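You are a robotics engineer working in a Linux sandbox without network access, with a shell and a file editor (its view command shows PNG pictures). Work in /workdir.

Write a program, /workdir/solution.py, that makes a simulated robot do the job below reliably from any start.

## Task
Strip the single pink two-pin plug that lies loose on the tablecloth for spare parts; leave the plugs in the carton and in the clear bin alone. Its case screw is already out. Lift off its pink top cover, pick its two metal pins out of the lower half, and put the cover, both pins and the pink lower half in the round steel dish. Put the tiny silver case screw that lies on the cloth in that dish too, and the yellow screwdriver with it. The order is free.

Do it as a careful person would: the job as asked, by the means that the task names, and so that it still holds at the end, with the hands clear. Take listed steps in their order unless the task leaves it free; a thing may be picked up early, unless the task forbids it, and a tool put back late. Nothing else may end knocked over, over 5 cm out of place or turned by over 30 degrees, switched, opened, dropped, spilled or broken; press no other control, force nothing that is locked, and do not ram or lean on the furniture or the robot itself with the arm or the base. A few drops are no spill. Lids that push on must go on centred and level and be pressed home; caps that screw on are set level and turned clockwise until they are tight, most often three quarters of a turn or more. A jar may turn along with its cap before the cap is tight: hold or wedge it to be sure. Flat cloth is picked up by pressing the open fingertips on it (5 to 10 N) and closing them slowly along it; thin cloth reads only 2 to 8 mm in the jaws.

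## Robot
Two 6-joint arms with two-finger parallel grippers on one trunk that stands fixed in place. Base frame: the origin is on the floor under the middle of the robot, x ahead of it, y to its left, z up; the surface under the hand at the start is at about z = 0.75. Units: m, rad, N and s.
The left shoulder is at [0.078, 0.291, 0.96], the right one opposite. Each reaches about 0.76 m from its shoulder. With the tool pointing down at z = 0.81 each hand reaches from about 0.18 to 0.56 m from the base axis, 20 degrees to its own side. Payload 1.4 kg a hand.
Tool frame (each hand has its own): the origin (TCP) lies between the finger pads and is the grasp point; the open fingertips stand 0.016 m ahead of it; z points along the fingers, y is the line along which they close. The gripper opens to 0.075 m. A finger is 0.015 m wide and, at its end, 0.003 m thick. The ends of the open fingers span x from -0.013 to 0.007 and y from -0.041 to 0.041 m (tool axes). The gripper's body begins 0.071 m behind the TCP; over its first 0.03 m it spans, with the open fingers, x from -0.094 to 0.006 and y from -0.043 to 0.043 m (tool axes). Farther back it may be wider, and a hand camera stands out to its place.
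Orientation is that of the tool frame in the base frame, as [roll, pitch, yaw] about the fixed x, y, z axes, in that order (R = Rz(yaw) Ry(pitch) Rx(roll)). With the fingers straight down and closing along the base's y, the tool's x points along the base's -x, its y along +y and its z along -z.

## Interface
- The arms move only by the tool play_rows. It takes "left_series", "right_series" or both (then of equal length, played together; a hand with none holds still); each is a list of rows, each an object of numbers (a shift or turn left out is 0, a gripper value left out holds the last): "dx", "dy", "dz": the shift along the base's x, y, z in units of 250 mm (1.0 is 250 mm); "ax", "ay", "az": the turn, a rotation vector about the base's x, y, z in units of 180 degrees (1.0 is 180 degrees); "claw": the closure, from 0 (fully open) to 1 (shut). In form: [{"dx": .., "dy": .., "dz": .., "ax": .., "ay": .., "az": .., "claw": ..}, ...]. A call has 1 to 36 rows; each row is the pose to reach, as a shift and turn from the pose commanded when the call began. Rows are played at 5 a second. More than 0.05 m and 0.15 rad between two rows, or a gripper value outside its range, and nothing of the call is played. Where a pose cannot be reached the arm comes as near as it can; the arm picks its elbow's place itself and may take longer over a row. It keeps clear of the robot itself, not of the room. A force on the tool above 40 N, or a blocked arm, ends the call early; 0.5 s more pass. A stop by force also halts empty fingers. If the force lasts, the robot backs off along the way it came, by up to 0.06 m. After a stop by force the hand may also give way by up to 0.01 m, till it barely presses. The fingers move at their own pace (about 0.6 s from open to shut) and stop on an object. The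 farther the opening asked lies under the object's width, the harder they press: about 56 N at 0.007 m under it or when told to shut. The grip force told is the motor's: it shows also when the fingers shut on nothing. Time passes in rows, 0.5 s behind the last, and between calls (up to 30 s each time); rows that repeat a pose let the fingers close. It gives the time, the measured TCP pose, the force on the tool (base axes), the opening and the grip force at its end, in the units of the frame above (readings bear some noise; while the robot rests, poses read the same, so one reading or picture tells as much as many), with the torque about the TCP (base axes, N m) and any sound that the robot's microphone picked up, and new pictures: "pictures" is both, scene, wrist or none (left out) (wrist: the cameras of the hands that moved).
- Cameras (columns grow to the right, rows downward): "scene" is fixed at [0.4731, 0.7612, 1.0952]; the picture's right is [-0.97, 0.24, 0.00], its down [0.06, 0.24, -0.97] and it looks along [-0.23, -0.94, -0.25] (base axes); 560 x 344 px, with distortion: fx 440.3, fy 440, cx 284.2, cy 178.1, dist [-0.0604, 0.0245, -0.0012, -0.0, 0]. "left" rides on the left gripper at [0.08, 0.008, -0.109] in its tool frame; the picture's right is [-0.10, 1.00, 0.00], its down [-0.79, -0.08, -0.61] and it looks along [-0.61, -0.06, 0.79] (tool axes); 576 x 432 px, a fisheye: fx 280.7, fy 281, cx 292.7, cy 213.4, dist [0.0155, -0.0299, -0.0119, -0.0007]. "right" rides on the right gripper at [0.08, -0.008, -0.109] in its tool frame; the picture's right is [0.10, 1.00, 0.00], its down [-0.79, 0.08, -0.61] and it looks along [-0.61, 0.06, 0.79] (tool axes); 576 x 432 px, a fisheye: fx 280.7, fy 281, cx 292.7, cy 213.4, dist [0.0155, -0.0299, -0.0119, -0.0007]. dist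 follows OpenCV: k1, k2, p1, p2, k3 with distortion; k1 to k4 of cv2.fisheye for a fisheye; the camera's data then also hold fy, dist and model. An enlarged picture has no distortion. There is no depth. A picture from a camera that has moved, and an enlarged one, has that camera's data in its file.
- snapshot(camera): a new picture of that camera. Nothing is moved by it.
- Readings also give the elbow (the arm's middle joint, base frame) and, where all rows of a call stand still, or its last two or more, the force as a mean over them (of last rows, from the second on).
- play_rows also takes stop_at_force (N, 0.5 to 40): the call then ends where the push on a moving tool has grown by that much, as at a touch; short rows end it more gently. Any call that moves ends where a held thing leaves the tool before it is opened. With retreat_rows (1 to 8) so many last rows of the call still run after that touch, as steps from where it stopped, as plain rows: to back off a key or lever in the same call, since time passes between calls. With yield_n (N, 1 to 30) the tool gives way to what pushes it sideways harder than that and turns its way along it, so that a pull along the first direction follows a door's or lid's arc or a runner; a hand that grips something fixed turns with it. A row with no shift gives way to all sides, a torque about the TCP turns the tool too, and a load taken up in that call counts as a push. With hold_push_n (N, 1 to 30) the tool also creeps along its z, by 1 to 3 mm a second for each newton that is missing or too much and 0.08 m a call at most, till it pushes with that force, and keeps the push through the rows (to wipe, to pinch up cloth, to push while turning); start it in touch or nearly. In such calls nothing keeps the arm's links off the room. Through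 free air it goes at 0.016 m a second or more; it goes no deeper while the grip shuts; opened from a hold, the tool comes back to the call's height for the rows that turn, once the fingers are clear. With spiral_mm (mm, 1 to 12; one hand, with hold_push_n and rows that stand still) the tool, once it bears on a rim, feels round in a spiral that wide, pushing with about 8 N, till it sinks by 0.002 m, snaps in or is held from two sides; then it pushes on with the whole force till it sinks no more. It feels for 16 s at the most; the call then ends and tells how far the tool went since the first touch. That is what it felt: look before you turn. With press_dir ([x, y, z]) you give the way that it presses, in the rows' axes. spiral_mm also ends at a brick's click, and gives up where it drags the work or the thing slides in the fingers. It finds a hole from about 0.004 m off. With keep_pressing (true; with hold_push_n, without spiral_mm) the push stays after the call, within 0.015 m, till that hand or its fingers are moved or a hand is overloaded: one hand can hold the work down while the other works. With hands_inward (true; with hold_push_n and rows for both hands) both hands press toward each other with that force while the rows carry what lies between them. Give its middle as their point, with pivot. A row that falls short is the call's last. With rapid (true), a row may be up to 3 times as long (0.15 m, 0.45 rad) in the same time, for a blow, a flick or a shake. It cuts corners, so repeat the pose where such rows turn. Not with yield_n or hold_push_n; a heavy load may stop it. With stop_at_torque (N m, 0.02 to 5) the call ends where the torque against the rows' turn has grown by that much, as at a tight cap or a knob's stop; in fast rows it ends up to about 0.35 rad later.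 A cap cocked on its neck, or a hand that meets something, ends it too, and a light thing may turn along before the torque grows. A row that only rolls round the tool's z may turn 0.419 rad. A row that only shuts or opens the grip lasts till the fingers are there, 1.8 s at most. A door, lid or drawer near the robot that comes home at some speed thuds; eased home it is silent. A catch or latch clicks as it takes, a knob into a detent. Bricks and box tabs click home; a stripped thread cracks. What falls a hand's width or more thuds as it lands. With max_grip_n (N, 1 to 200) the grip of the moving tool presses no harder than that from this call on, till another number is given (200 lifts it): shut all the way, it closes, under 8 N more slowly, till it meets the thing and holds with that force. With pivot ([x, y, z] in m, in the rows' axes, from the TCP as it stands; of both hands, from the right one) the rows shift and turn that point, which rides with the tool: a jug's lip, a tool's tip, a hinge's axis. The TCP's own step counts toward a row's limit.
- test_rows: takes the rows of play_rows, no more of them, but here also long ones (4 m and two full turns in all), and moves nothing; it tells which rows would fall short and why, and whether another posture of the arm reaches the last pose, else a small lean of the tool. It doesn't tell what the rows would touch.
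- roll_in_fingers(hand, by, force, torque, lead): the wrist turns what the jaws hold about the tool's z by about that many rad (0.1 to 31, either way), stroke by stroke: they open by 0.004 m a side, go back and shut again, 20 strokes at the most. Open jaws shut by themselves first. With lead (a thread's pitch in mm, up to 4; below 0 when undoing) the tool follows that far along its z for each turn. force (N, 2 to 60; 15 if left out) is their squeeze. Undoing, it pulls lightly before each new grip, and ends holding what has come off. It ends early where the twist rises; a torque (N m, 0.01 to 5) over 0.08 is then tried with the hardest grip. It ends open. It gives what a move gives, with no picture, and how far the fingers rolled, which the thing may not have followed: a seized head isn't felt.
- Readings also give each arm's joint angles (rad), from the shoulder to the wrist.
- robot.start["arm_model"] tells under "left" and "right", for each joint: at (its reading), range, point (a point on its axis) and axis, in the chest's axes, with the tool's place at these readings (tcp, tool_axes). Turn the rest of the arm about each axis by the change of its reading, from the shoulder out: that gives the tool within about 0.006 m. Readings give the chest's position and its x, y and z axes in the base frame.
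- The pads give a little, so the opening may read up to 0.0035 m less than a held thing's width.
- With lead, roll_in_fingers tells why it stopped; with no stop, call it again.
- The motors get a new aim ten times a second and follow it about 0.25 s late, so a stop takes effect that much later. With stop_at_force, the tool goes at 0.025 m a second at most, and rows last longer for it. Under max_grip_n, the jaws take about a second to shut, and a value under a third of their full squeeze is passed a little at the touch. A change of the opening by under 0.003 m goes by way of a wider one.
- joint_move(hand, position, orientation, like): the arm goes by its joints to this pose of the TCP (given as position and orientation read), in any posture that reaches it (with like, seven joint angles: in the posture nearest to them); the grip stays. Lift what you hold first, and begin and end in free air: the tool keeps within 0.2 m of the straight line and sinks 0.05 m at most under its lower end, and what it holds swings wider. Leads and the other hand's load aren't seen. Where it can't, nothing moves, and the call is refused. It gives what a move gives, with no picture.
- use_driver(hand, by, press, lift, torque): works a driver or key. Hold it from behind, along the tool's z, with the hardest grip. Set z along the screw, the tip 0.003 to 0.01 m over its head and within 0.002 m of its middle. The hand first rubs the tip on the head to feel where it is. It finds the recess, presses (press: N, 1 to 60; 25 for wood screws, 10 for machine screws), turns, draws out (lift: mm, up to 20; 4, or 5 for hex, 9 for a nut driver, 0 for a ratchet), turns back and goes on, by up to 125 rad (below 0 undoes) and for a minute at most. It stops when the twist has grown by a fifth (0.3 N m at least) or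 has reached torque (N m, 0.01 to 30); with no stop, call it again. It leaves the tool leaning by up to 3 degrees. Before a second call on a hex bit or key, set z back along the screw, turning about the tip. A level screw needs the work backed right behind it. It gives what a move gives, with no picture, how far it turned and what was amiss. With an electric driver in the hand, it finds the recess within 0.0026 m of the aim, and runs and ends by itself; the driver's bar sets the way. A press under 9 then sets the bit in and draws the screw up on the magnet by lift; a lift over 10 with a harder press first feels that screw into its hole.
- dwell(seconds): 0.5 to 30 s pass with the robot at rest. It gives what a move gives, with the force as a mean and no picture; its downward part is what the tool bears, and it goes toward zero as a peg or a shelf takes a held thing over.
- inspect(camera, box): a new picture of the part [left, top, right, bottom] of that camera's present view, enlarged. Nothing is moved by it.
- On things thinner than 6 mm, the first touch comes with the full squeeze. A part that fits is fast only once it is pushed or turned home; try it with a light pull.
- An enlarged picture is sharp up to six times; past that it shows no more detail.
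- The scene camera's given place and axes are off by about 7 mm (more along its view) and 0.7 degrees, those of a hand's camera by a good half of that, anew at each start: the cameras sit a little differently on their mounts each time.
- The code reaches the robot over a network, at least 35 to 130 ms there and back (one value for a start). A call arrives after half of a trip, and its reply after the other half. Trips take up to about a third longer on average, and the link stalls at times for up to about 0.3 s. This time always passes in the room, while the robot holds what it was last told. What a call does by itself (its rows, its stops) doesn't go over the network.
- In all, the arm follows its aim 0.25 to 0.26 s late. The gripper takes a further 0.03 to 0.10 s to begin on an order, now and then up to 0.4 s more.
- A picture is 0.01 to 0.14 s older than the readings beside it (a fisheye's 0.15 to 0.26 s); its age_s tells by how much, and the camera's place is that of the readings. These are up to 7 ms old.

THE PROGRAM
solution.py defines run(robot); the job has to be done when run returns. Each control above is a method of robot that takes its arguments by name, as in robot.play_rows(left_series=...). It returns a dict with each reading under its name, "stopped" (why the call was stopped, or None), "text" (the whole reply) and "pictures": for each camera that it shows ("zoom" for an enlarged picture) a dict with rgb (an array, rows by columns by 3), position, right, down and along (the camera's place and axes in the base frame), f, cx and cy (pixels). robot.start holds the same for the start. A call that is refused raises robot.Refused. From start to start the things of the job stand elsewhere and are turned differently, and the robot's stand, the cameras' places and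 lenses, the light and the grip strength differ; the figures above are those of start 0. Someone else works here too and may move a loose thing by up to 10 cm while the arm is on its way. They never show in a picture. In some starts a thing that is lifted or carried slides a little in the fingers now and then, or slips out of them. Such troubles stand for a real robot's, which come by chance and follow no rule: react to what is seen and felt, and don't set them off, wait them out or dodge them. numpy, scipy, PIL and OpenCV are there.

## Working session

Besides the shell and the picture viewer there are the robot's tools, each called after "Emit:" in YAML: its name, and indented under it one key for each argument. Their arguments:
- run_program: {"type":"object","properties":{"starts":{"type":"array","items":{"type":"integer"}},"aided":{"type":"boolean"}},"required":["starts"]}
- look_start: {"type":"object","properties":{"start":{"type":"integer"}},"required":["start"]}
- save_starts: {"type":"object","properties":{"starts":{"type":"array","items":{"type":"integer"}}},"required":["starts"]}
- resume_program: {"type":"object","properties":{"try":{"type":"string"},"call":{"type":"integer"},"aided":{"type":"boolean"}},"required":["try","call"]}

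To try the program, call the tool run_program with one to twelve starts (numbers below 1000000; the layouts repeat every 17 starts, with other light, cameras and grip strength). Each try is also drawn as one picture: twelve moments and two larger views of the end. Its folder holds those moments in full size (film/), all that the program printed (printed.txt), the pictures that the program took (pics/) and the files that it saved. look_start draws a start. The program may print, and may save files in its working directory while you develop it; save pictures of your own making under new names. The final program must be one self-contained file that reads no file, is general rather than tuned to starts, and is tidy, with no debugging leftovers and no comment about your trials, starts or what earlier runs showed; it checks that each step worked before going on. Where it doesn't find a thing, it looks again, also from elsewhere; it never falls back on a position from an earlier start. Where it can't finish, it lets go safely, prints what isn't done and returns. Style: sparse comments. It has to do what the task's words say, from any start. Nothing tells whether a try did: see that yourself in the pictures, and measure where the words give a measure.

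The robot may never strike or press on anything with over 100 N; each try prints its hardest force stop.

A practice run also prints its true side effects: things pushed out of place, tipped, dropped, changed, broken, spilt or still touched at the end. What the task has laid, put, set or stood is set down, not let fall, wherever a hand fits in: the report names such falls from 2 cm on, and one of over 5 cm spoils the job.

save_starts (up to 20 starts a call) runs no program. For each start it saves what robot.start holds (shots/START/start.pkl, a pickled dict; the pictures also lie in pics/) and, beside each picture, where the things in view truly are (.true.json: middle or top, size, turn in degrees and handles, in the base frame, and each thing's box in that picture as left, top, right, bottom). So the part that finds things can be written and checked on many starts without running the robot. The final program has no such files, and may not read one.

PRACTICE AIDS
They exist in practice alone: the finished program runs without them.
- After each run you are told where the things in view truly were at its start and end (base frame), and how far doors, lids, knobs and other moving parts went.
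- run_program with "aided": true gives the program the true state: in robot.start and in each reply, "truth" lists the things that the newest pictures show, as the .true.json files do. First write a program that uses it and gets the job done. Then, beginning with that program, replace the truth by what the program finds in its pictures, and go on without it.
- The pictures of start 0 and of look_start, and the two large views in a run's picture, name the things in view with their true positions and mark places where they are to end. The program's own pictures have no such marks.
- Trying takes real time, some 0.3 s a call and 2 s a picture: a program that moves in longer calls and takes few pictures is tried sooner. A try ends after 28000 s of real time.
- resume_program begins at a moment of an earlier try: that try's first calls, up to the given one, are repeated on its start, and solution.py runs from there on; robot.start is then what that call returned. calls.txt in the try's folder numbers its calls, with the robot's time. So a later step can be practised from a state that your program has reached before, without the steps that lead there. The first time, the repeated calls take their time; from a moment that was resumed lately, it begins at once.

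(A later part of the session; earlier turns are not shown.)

Emit:
run_program:
  starts: [10,27,44]
  aided: true

```text
start 10: the program ran to its end; ended at 608 s after 531 calls; force stops 0; side effects: none; picture: runs/034_start10/film.png
truly, at the start (base frame, m): plug cover middle [0.488, -0.05, 0.762], turned -90.0 degrees; parts dish top [0.388, -0.222, 0.764], turned -56.0 degrees; plug pin middle [0.439, -0.045, 0.754], turned -160.0 degrees; plug pin middle [0.376, -0.062, 0.754], turned -129.0 degrees; upper-row plug middle [0.488, -0.05, 0.754], turned -90.0 degrees; yellow screwdriver middle [0.583, 0.181, 0.759], turned -4.0 degrees; steel parts dish middle [0.388, -0.222, 0.771], turned -56.0 degrees; socket box middle [0.7, -0.242, 0.769], turned -62.0 degrees
truly, at the end (base frame, m): plug cover middle [0.367, 0.008, 0.754], turned -56.0 degrees; parts dish top [0.388, -0.222, 0.764], turned -56.0 degrees; plug pin middle [0.402, -0.249, 0.768], turned -88.0 degrees; plug pin middle [0.503, -0.062, 0.757], turned -95.0 degrees; upper-row plug middle [0.482, -0.054, 0.754], turned -95.0 degrees; case screw middle [0.393, -0.225, 0.771], turned 25.0 degrees; yellow screwdriver middle [0.583, 0.181, 0.759], turned -4.0 degrees; steel parts dish middle [0.388, -0.222, 0.771], turned -56.0 degrees; terminal screw middle [0.392, -0.249, 0.772], turned to 0.0 degrees (shut 720.0, open 0.0); stripped lead end middle [0.657, -0.054, 0.753], turned -75.0 degrees; red wire root middle [0.661, -0.065, 0.753], turned to -0.0 degrees (shut -90.0, open 90.0); red wire middle [0.67, -0.073, 0.753], turned to -0.0 degrees (shut -90.0, open 90.0); white wire middle [0.677, -0.066, 0.753], turned to -0.0 degrees (shut -90.0, open 90.0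); remote control middle [0.578, 0.42, 0.761], turned -92.0 degrees; socket box middle [0.7, -0.242, 0.769], turned -62.0 degrees
truly, parts that move: terminal screw turns from 720 (shut) to 0 (open) degrees: 0 at the start, 0 to 0 on the way, 0 at the end; red wire root turns from -90 (shut) to 90 (open) degrees: -0 at the start, -0 to -0 on the way, -0 at the end; wide carton flap turns from 0 (shut) to 120 (open) degrees: 214 at the start, 214 to 214 on the way, 214 at the end; carton lock tab turns from 0 (shut) to 120 (open) degrees: 165 at the start, 165 to 165 on the way, 165 at the end; terminal screw turns from 720 (shut) to 0 (open) degrees: 0 at the start, 0 to 0 on the way, 0 at the end; terminal screw turns from 720 (shut) to 0 (open) degrees: 0 at the start, 0 to 0 on the way, 0 at the end; previous channel key slides from 0 (shut) to 1 (open) mm: -0 at the start, -0 to -0 on the way, -0 at the end; next channel key slides from 0 (shut) to 1 (open) mm: -0 at the start, -0 to -0 on the way, -0 at the end
[c199] staged [([0.508, -0.046, 0.757], -91.0, 0), ([0.506, -0.059, 0.757], -92.0, 0)]
[c364] the fingers missed the pin
[c531] .mean(0) + cells[0]) / 2, twist), near < 0.03
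                ~~~~~~~~~~~~~~^^^^^^^^^^^^^^^^^^^^^^^^^^^^^^^^^^^^^^^^^^^^^^^^^^^^
  File "solution.py",

start 27: the program ran to its end; ended at 945 s after 807 calls; force stops 0; side effects: none; picture: runs/034_start27/film.png
truly, at the start (base frame, m): plug cover middle [0.488, -0.05, 0.762], turned -90.0 degrees; parts dish top [0.388, -0.222, 0.764], turned -56.0 degrees; plug pin middle [0.439, -0.045, 0.754], turned -160.0 degrees; plug pin middle [0.376, -0.062, 0.754], turned -129.0 degrees; upper-row plug middle [0.488, -0.05, 0.754], turned -90.0 degrees; yellow screwdriver middle [0.583, 0.181, 0.759], turned -4.0 degrees; steel parts dish middle [0.388, -0.222, 0.771], turned -56.0 degrees
truly, at the end (base frame, m): plug cover middle [0.361, 0.01, 0.754], turned -50.0 degrees; parts dish top [0.388, -0.222, 0.764], turned -56.0 degrees; plug pin middle [0.508, -0.046, 0.757], turned -95.0 degrees; plug pin middle [0.508, -0.059, 0.757], turned -93.0 degrees; upper-row plug middle [0.485, -0.051, 0.754], turned -94.0 degrees; case screw middle [0.392, -0.227, 0.771], turned 16.0 degrees; yellow screwdriver middle [0.583, 0.181, 0.759], turned -4.0 degrees; stripped lead end middle [0.657, -0.054, 0.753], turned -75.0 degrees; red wire middle [0.67, -0.073, 0.753], turned to -0.0 degrees (shut -90.0, open 90.0); white wire middle [0.677, -0.066, 0.753], turned to -0.0 degrees (shut -90.0, open 90.0); terminal screw middle [0.497, -0.059, 0.76], turned to -0.0 degrees (shut 720.0, open 0.0); terminal screw middle [0.497, -0.045, 0.76], turned to 0.0 degrees (shut 720.0, open 0.0); socket box middle [0.7, -0.242, 0.769], turned -62.0 degrees; handled pink plug middle [0.881, -0.115, 0.762], turned -34.0 degrees; steel parts dish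 middle [0.388, -0.222, 0.771], turned -56.0 degrees; handled pink plug middle [0.883, -0.165, 0.772], turned -93.0 degrees
truly, parts that move: terminal screw turns from 720 (shut) to 0 (open) degrees: 0 at the start, 0 to 0 on the way, 0 at the end; terminal screw turns from 720 (shut) to 0 (open) degrees: 0 at the start, 0 to 0 on the way, 0 at the end; terminal screw turns from 720 (shut) to 0 (open) degrees: 0 at the start, 0 to 0 on the way, 0 at the end; red wire root turns from -90 (shut) to 90 (open) degrees: -0 at the start, -0 to -0 on the way, -0 at the end; white wire root turns from -90 (shut) to 90 (open) degrees: 0 at the start, 0 to 0 on the way, 0 at the end; red wire turns from -90 (shut) to 90 (open) degrees: -0 at the start, -0 to -0 on the way, -0 at the end; wide carton flap turns from 0 (shut) to 120 (open) degrees: 214 at the start, 214 to 214 on the way, 214 at the end; previous channel key slides from 0 (shut) to 1 (open) mm: -0 at the start, -0 to -0 on the way, -0 at the end
[c475] staged [([0.509, -0.045, 0.757], -93.0, 0), ([0.51, -0.058, 0.757], -90.0, 0)]
[c562] the fingers missed the pin
[c807] on.py", line 1368, in look_over
    self.travel(arm, p, R)
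    ~~~~~~~~~~~^^^^^^^^^^^
  File "solution.py", line 1355, in travel
    self.park(self.ri

start 44: the program ran to its end; ended at 694 s after 576 calls; force stops 0; side effects: none; picture: runs/034_start44/film.png
truly, at the start (base frame, m): plug cover middle [0.488, -0.05, 0.762], turned -90.0 degrees; parts dish top [0.388, -0.222, 0.764], turned -56.0 degrees; plug pin middle [0.439, -0.045, 0.754], turned -160.0 degrees; plug pin middle [0.376, -0.062, 0.754], turned -129.0 degrees; upper-row plug middle [0.488, -0.05, 0.754], turned -90.0 degrees; yellow screwdriver middle [0.583, 0.181, 0.759], turned -4.0 degrees; steel parts dish middle [0.388, -0.222, 0.771], turned -56.0 degrees
truly, at the end (base frame, m): plug cover middle [0.362, 0.012, 0.754], turned -30.0 degrees; parts dish top [0.388, -0.222, 0.764], turned -56.0 degrees; plug pin middle [0.415, -0.235, 0.768], turned -79.0 degrees; upper-row plug middle [0.483, -0.053, 0.754], turned -94.0 degrees; case screw middle [0.389, -0.228, 0.771], turned 21.0 degrees; yellow screwdriver middle [0.583, 0.181, 0.759], turned -4.0 degrees; socket box middle [0.7, -0.242, 0.769], turned -62.0 degrees; red wire middle [0.67, -0.073, 0.753], turned to -0.0 degrees (shut -90.0, open 90.0); white wire middle [0.677, -0.066, 0.753], turned to -0.0 degrees (shut -90.0, open 90.0); red wire root middle [0.66, -0.065, 0.753], turned to -0.0 degrees (shut -90.0, open 90.0); white wire root middle [0.665, -0.063, 0.753], turned to 0.0 degrees (shut -90.0, open 90.0); stripped lead end middle [0.657, -0.054, 0.753], turned -75.0 degrees; handled pink plug middle [0.884, -0.239, 0.762], turned -95.0 degrees; handled pink plug middle [0.885, -0.207, 0.762], turned -97.0 degrees; handled pink plug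 middle [0.902, -0.213, 0.783], turned 173.0 degrees; handled pink plug middle [0.883, -0.165, 0.772], turned -93.0 degrees
truly, parts that move: terminal screw turns from 720 (shut) to 0 (open) degrees: 0 at the start, 0 to 0 on the way, 0 at the end; wide carton flap turns from 0 (shut) to 120 (open) degrees: 214 at the start, 214 to 214 on the way, 214 at the end; carton lock tab turns from 0 (shut) to 120 (open) degrees: 165 at the start, 165 to 165 on the way, 165 at the end; previous channel key slides from 0 (shut) to 1 (open) mm: -0 at the start, -0 to -0 on the way, -0 at the end; volume down key slides from 0 (shut) to 1 (open) mm: -0 at the start, -0 to -0 on the way, -0 at the end; volume up key slides from 0 (shut) to 1 (open) mm: -0 at the start, -0 to -0 on the way, -0 at the end; terminal screw turns from 720 (shut) to 0 (open) degrees: 0 at the start, 0 to 0 on the way, 0 at the end; terminal screw turns from 720 (shut) to 0 (open) degrees: 0 at the start, 0 to 0 on the way, 0 at the end
[c244] staged [([0.509, -0.047, 0.757], -92.0, 0), ([0.507, -0.059, 0.757], -91.0, 0)]
[c362] the fingers missed the pin
[c576] on.py", line 1368, in look_over
    self.travel(arm, p, R)
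    ~~~~~~~~~~~^^^^^^^^^^^
  File "solution.py", line 1355, in travel
    self.park(self.ri
```

```bash
cd /workdir && cp final_030.py solution.py; for R in runs/034_*; do echo $R; grep -E "peck|TEST" $R/debug.txt | cut -c1-170; sed -n '/TEST BEGINS/,$p' $R/debug.txt | grep -E "seated|blade|PRINT|closed|lifted|letting|STOP" | cut -c1-130; done
```

```text
runs/034_start10
[c141 p44] peck 0 [ 0.32   0.397 -1.764] [([0.51, -0.045, 0.757], 6), ([0.376, -0.062, 0.754], 7), ([0.487, -0.051, 0.754], 0)]
[c192 p52] peck 0 [-0.746  0.167 -1.117] [([0.509, -0.046, 0.757], 0), ([0.507, -0.059, 0.758], 8), ([0.486, -0.052, 0.754], 0)]
[c200 p54] TEST BEGINS
[c204 p56] blade? 0.05 [ 2.598 -0.91   4.5  ] 0.19
[c204 p56] blade? -0.1 [ 2.509 -0.699  4.5  ] 0.15
[c283 p114] blade? 0.66 [ 0.356 -0.797  4.5  ] 0.01
[c283 p114] blade? 0.69 [ 1.526 -0.565  4.5  ] 0.01
[c283 p114] noted seated pin [ 0.491 -0.051  0.752] 360 0.66
[c283 p114] noted seated pin [ 0.493 -0.039  0.752] 360 0.69
[c297 p117] closed 4.3 off [-0.009  0.119  0.814]
[c299 p117] lifted 4.3
[c307 p118] letting go 4.2
[c314 p120] grip plan seated pin [6.9, 5.5] right [ 0.514 -0.039  0.756] [ 0. 17.  0.] 0.0085
[c318 p122] blade? 0.7 [ 0.332 -0.465  4.5  ] 0.0
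[c318 p122] blade? 0.55 [ 1.532 -0.467  4.5  ] 0.01
[c318 p122] noted seated pin [ 0.491 -0.052  0.752] 360 0.7
[c318 p122] noted seated pin [ 0.493 -0.039  0.752] 360 0.55
[c318 p122] seen seated pin [ 0.075 -0.562  0.   ] 0
[c318 p122] grip plan seated pin [6.9, 5.5] right [ 0.514 -0.039  0.756] [ 0. 17.  0.] 0.0085
[c329 p123] closed 0.9 off [ 1.29  -0.775  1.162]
[c331 p123] lifted 0.9
[c342 p125] letting go 0.9
[c349 p127] grip plan seated pin [7.4, 5.5] right [ 0.513 -0.052  0.756] [-0. 17. -0.] 0.0085
[c353 p129] blade? 0.62 [ 0.578 -0.357  4.5  ] 0.01
[c353 p129] blade? 0.17 [-1.965  0.88   4.5  ] 0.08
[c353 p129] noted seated pin [ 0.489 -0.055  0.752] 357 0.62
[c353 p129] seen seated pin [-2.731 -2.973  0.   ] -3
[c353 p129] grip plan seated pin [7.4, 5.5] right [ 0.51  -0.056  0.756] [-3. 17.  0.] 0.0085
[c364 p130] closed 0.3 off [ 0.261  0.735 -0.13 ]
[c364 p130] PRINT the fingers missed the pin
[c531 p237] PRINT .mean(0) + cells[0]) / 2, twist), near < 0.03
runs/034_start27
[c144 p43] peck 0 [1.217 0.416 1.061] [([0.511, -0.044, 0.76], 5), ([0.376, -0.062, 0.754], 7), ([0.488, -0.05, 0.754], 0)]
[c181 p48] peck 1 [ 2.34  -0.242  0.666] [([0.511, -0.043, 0.76], 4), ([0.376, -0.062, 0.754], 7), ([0.488, -0.05, 0.754], 0)]
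[c216 p53] peck 2 [1.74  0.618 1.762] [([0.512, -0.044, 0.761], 5), ([0.376, -0.062, 0.754], 7), ([0.488, -0.05, 0.754], 0)]
[c243 p58] peck 3 [ 1.687 -0.105  0.851] [([0.512, -0.044, 0.76], 4), ([0.376, -0.062, 0.754], 7), ([0.489, -0.05, 0.754], 0)]
[c288 p63] peck 4 [1.955 0.357 0.868] [([0.512, -0.042, 0.76], 5), ([0.376, -0.062, 0.754], 7), ([0.489, -0.049, 0.755], 3)]
[c332 p68] peck 5 [1.309 0.928 0.785] [([0.513, -0.044, 0.76], 5), ([0.376, -0.062, 0.754], 7), ([0.489, -0.049, 0.754], 0)]
[c355 p73] peck 6 [2.067 0.478 1.538] [([0.514, -0.043, 0.761], 5), ([0.376, -0.062, 0.754], 7), ([0.49, -0.049, 0.754], 0)]
[c398 p78] peck 7 [-0.61  -0.956 -1.134] [([0.51, -0.044, 0.758], 6), ([0.376, -0.062, 0.754], 7), ([0.49, -0.049, 0.754], 0)]
[c468 p86] peck 0 [-0.032  0.269 -0.328] [([0.509, -0.045, 0.757], 0), ([0.51, -0.058, 0.758], 6), ([0.488, -0.051, 0.754], 0)]
[c476 p88] TEST BEGINS
[c480 p90] blade? 0.04 [2.9   0.833 4.5  ] -0.04
[c480 p90] blade? -0.05 [ 2.8   -0.783  4.5  ] 0.11
[c511 p112] blade? 0.69 [ 0.611 -0.246  4.5  ] 0.02
[c511 p112] blade? 0.63 [ 0.23  -0.166  4.5  ] -0.02
[c511 p112] noted seated pin [ 0.494 -0.05   0.752] 361 0.69
[c511 p112] noted seated pin [ 0.494 -0.037  0.752] 358 0.63
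[c527 p115] closed 4.1 off [-0.24  -1.135 -0.969]
[c529 p115] lifted 4.1
[c539 p116] letting go 4.1
[c545 p118] grip plan seated pin [6.9, 5.5] right [ 0.515 -0.037  0.756] [-2. 17.  0.] 0.0085
[c549 p120] blade? 0.58 [ 0.673 -0.073  4.5  ] 0.02
[c549 p120] blade? 0.63 [ 0.32  -0.037  4.5  ] -0.02
[c549 p120] noted seated pin [ 0.494 -0.05   0.752] 361 0.58
[c549 p120] noted seated pin [ 0.494 -0.037  0.752] 358 0.63
[c549 p120] seen seated pin [ 0.167 -0.427  0.   ] 0
[c549 p120] grip plan seated pin [6.9, 5.5] right [ 0.516 -0.038  0.756] [-2. 17.  0.] 0.0085
[c562 p121] closed 0.0 off [ 0.306 -1.208 -0.336]
[c562 p121] PRINT the fingers missed the pin
[c607 p148] grip plan seated pin [7.4, 5.5] right [ 0.516 -0.05   0.756] [ 1. 17.  0.] 0.0085
[c611 p150] blade? 0.68 [ 0.829 -0.025  4.5  ] -0.01
[c611 p150] blade? 0.6 [0.137 0.524 4.5  ] -0.01
[c611 p150] noted seated pin [ 0.494 -0.051  0.752] 358 0.68
[c611 p150] noted seated pin [ 0.494 -0.037  0.752] 358 0.6
[c611 p150] seen seated pin [-0.232 -0.83   0.   ] -3
[c611 p150] grip plan seated pin [7.4, 5.5] right [ 0.516 -0.052  0.756] [-2. 17.  0.] 0.0085
[c631 p151] closed 0.4 off [ 0.104 -0.688 -0.45 ]
[c631 p151] PRINT the fingers missed the pin
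[c689 p184] grip plan seated pin [6.9, 5.5] right [ 0.515 -0.038  0.756] [-2. 17.  0.] 0.0085
[c693 p186] blade? 0.69 [1.736 0.323 4.5  ] -0.01
[c693 p186] blade? 0.6 [0.817 0.36  4.5  ] -0.0
[c693 p186] noted seated pin [ 0.493 -0.051  0.752] 357 0.69
[c693 p186] noted seated pin [ 0.493 -0.038  0.752] 357 0.6
[c693 p186] seen seated pin [-0.73  -0.552  0.   ] 0
[c693 p186] grip plan seated pin [6.9, 5.5] right [ 0.514 -0.039  0.756] [-3. 17.  0.] 0.0085
[c708 p187] closed 0.4 off [ 0.826 -0.127  1.306]
[c708 p187] PRINT the fingers missed the pin
[c769 p221] grip plan seated pin [5.1, 2.5] right [ 0.515 -0.052  0.756] [-3. 17.  0.] 0.0085
[c774 p223] blade? 0.73 [1.651 0.108 4.5  ] -0.01
[c774 p223] blade? 0.58 [1.027 0.135 4.5  ] -0.05
[c774 p223] noted seated pin [ 0.493 -0.05   0.752] 359 0.73
[c774 p223] noted seated pin [ 0.493 -0.037  0.752] 357 0.58
[c774 p223] seen seated pin [0.067 0.895 0.   ] 2
[c774 p223] grip plan seated pin [7.4, 5.5] right [ 0.515 -0.05   0.756] [-1. 17.  0.] 0.0085
[c785 p224] closed 0.2 off [-1.436 -1.209 -0.794]
[c785 p224] PRINT the fingers missed the pin
[c807 p238] PRINT on.py", line 1368, in look_over
runs/034_start44
[c180 p54] peck 0 [ 1.559  0.788 -1.336] [([0.511, -0.045, 0.757], 5), ([0.376, -0.062, 0.754], 7), ([0.488, -0.051, 0.754], 0)]
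[c237 p62] peck 0 [-0.553  0.061 -2.352] [([0.51, -0.046, 0.757], 0), ([0.509, -0.059, 0.757], 5), ([0.488, -0.052, 0.754], 0)]
[c245 p64] TEST BEGINS
[c249 p66] blade? 0.03 [ 1.584 -3.252  4.5  ] -0.02
[c249 p66] blade? 0.01 [ 1.609 -1.082  4.5  ] 0.16
[c277 p85] blade? 0.68 [ 0.535 -0.721  4.5  ] 0.02
[c277 p85] blade? 0.66 [ 1.617 -0.787  4.5  ] 0.02
[c277 p85] noted seated pin [ 0.492 -0.052  0.752] 0 0.68
[c277 p85] noted seated pin [ 0.493 -0.039  0.752] 0 0.66
[c295 p88] closed 4.3 off [-0.053  0.039 -0.152]
[c297 p88] lifted 4.3
[c306 p89] letting go 4.2
[c312 p91] grip plan seated pin [7.0, 5.5] right [ 0.515 -0.039  0.756] [ 0. 17.  0.] 0.0085
[c316 p93] blade? 0.71 [ 0.661 -0.52   4.5  ] 0.02
[c316 p93] blade? 0.6 [ 1.719 -0.409  4.5  ] 0.01
[c316 p93] noted seated pin [ 0.492 -0.052  0.752] 0 0.71
[c316 p93] noted seated pin [ 0.493 -0.039  0.752] -1 0.6
[c316 p93] seen seated pin [ 0.209 -0.052  0.   ] -1
[c316 p93] grip plan seated pin [6.9, 5.5] right [ 0.515 -0.04   0.756] [-1. 17.  0.] 0.0085
[c326 p94] closed 1.1 off [-1.522 -0.493  0.33 ]
[c328 p94] lifted 1.1
[c339 p96] letting go 1.1
[c346 p98] grip plan seated pin [7.4, 5.5] right [ 0.514 -0.052  0.756] [-0. 17.  0.] 0.0085
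[c350 p100] blade? 0.69 [0.717 0.205 4.5  ] 0.01
[c350 p100] blade? 0.14 [-1.848  1.034  4.5  ] 0.08
[c350 p100] noted seated pin [ 0.49  -0.054  0.752] -3 0.69
[c350 p100] seen seated pin [-2.502 -1.94   0.   ] -3
[c350 p100] grip plan seated pin [7.4, 5.5] right [ 0.511 -0.055  0.756] [-3. 17. -0.] 0.0085
[c362 p101] closed 0.4 off [-0.825  0.227 -0.388]
[c362 p101] PRINT the fingers missed the pin
[c576 p239] PRINT on.py", line 1368, in look_over
```

```bash
cd /workdir && ls && ls runs | tail -20 && wc -l src/*.py solution.py
```

```text
__pycache__
an1.py
an2.py
an3.py
ba.py
blades.py
build.sh
dry.py
ds.py
e1.py
e10.py
e11.py
e12.py
e13.py
e2.py
e3.py
e4.py
e5.py
e5c.py
e6.py
e7.py
e8.py
e9.py
ed.py
elb.py
events.py
exp.py
exp_core.py
exp_data.py
exp_self.py
exp_sys.py
exp_touch.py
final.py
final_026.py
final_030.py
fit.py
fresh.py
geo.py
good_020.py
kin.py
leads.py
lg.py
mont.py
moves.py
pics
pins.py
placed.py
pv.py
reach.py
replay.py
rp.py
runs
shots
sim.pkl
slam.py
slides.py
solution.py
src
src_020
src_022
src_026
src_030
stage.py
start0
t1.py
t10.py
t11.py
t12.py
t2.py
t3.py
t4.py
t5.py
t6.py
t7.py
t8.py
t9.py
025_start2410
025_start3414
025_start4503
026_start385954
026_start40420
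026_start498249
026_start565787
026_start733997
026_start891169
026_start977135
027_start733997
028_start733997
029_start733997
030_start733997
031_start10
032_start10
033_start10
034_start10
034_start27
034_start44
   200 src/a_geometry.py
   223 src/b_arm.py
   195 src/c_cloth.py
   296 src/d_things.py
   131 src/dev_rec.py
   185 src/e_rig.py
   155 src/f_plan.py
   514 src/g_job.py
  1711 solution.py
  3610 total
```

```bash
cd /workdir && diff -r src_030 src | head -400
```

```text
diff -r src_030/b_arm.py src/b_arm.py
36a37
>         self.least_width = 0.0
89c90
<         return self.opening == 0 and self.width > 0.0013
---
>         return self.opening == 0 and self.width > self.least_width
diff -r src_030/d_things.py src/d_things.py
12a13
> SHAPES['seated pin'] = SHAPES['pin']
28a30
>             'seated pin': outline([(11, 0.75, 6.5), (24, 0.75, 6.5)], 1),
59c61,62
<         shape = self.shape if self.kind != 'screwdriver' else 'leaning screwdriver' if base == FLOOR else 'screwdriver'
---
>         shape = self.kind if self.shape in ('seated pin', 'leaning screwdriver') else self.shape
>         shape = 'leaning screwdriver' if shape == 'screwdriver' and base == FLOOR else shape
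167a171,183
> 
> 
> def find_seated_pins(view, shell):
>     """The pins whose blades stick out of the plug or of its lower half, in a close view from above."""
>     pins = []
>     for side in (-1, 1):
>         seat = shell.p + shell.R @ (0.0105, side * 0.00635, 0)
>         guesses = np.r_[seat[:2], shell.yaw] + grid(span(0.0019, 0.0006), span(0.0019, 0.0006), span(0.09, 0.04))
>         blade = fit_lines(view, 'seated pin', OUTLINES['seated pin'], guesses, [0.0004, 0.0004, 0.02], TABLE + 0.0045)
>         debug('blade?', round(blade.score, 2), (blade.p - seat) @ shell.R * 1000, round(blade.yaw - shell.yaw, 2))
>         if blade.score > 0.36:
>             pins.append(Thing('seated pin', blade.p, blade.yaw, blade.score, TABLE + 0.0023))
>     return pins
diff -r src_030/f_plan.py src/f_plan.py
20a21
>          'seated pin': ([(0.021, 0, 0.0015, 0), (0.023, np.pi, 0.0015, 1)], 0.0055, 0.002, 0.0, 10),
86,87c87,88
<     choice, pitch, roll, gap = grid(range(len(holds)), np.arange(-0.3, 0.71, 0.1), span(lean + 0.01, 0.1),
<                                     (0.016, 0.01)).T
---
>     gaps = [0.007] if thing.shape == 'seated pin' else [0.016, 0.01]
>     choice, pitch, roll, gap = grid(range(len(holds)), np.arange(-0.3, 0.71, 0.1), span(lean + 0.01, 0.1), gaps).T
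diff -r src_030/g_job.py src/g_job.py
10c10
< # find what lay hidden against other things.
---
> # take what the cover held in, and find what lay hidden against other things.
50a51,60
>     def holder(self, thing):
>         """The plug or lower half in which the thing sits, or None."""
>         shells = [old for old in self.lying if old.kind == 'shell' and norm(old.p - thing.p) < 0.02]
>         return shells[0] if shells and thing.shape == 'seated pin' else None
> 
>     def free(self, thing):
>         """A seated pin waits for the cover to come off, and the lower half for its pins to come out."""
>         first = {'seated pin': 'plug', 'shell': 'seated pin'}.get(thing.shape)
>         return not any(other.shape == first and norm(other.p - thing.p) < 0.02 for other in self.lying)
> 
66c76
<         for thing in self.stored + [thing for thing in self.lying if thing.kind not in SMALL]:
---
>         for thing in self.stored + [thing for thing in self.lying if thing.kind not in SMALL or self.holder(thing)]:
134a145
>         guess = self.holder(guess) or guess
139c150,152
<             return [fit_shell(zoom(0.045), guess, 0 if apart else self.plug_odds)]
---
>             view = zoom(0.045)
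>             shell = fit_shell(view, guess, 0 if apart else self.plug_odds)
>             return [] if shell is None else [shell, *find_seated_pins(view, shell)]
221c234
<         return next((thing for thing in self.lying[::-1] if thing.kind == kind), None)
---
>         return next((thing for thing in self.lying[::-1] if thing.kind == kind and self.free(thing)), None)
258a272,273
>             if not self.free(thing):
>                 raise Trouble(f'the {thing.kind} is not free yet')
267c282
<         arm.opening = grip.opening
---
>         arm.opening, arm.least_width = grip.opening, min(0.0013, grip.width / 3)
291c306
<         lower, cover = (Thing('shell', thing.p, thing.yaw, base=TABLE + z) for z in (0, 0.008))
---
>         lower = Thing('shell', thing.p, thing.yaw) if whole else self.holder(thing)
293c308
<         self.hold(cover if whole else thing, grip)
---
>         self.hold(Thing('shell', thing.p, thing.yaw, base=TABLE + 0.008) if whole else thing, grip)
299c314
<         if whole and not stands_out(rig.look(arm), lower):
---
>         if lower is not None and not stands_out(rig.look(arm), lower):
301,303c316,318
<             self.hold(thing, grip)
<             self.cover_lift += 0.001
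<             raise Trouble('the lower half came up with the cover')
---
>             self.hold(thing if whole else lower, grip)
>             self.cover_lift += 0.001 * whole
>             raise Trouble('the lower half came up too')
```

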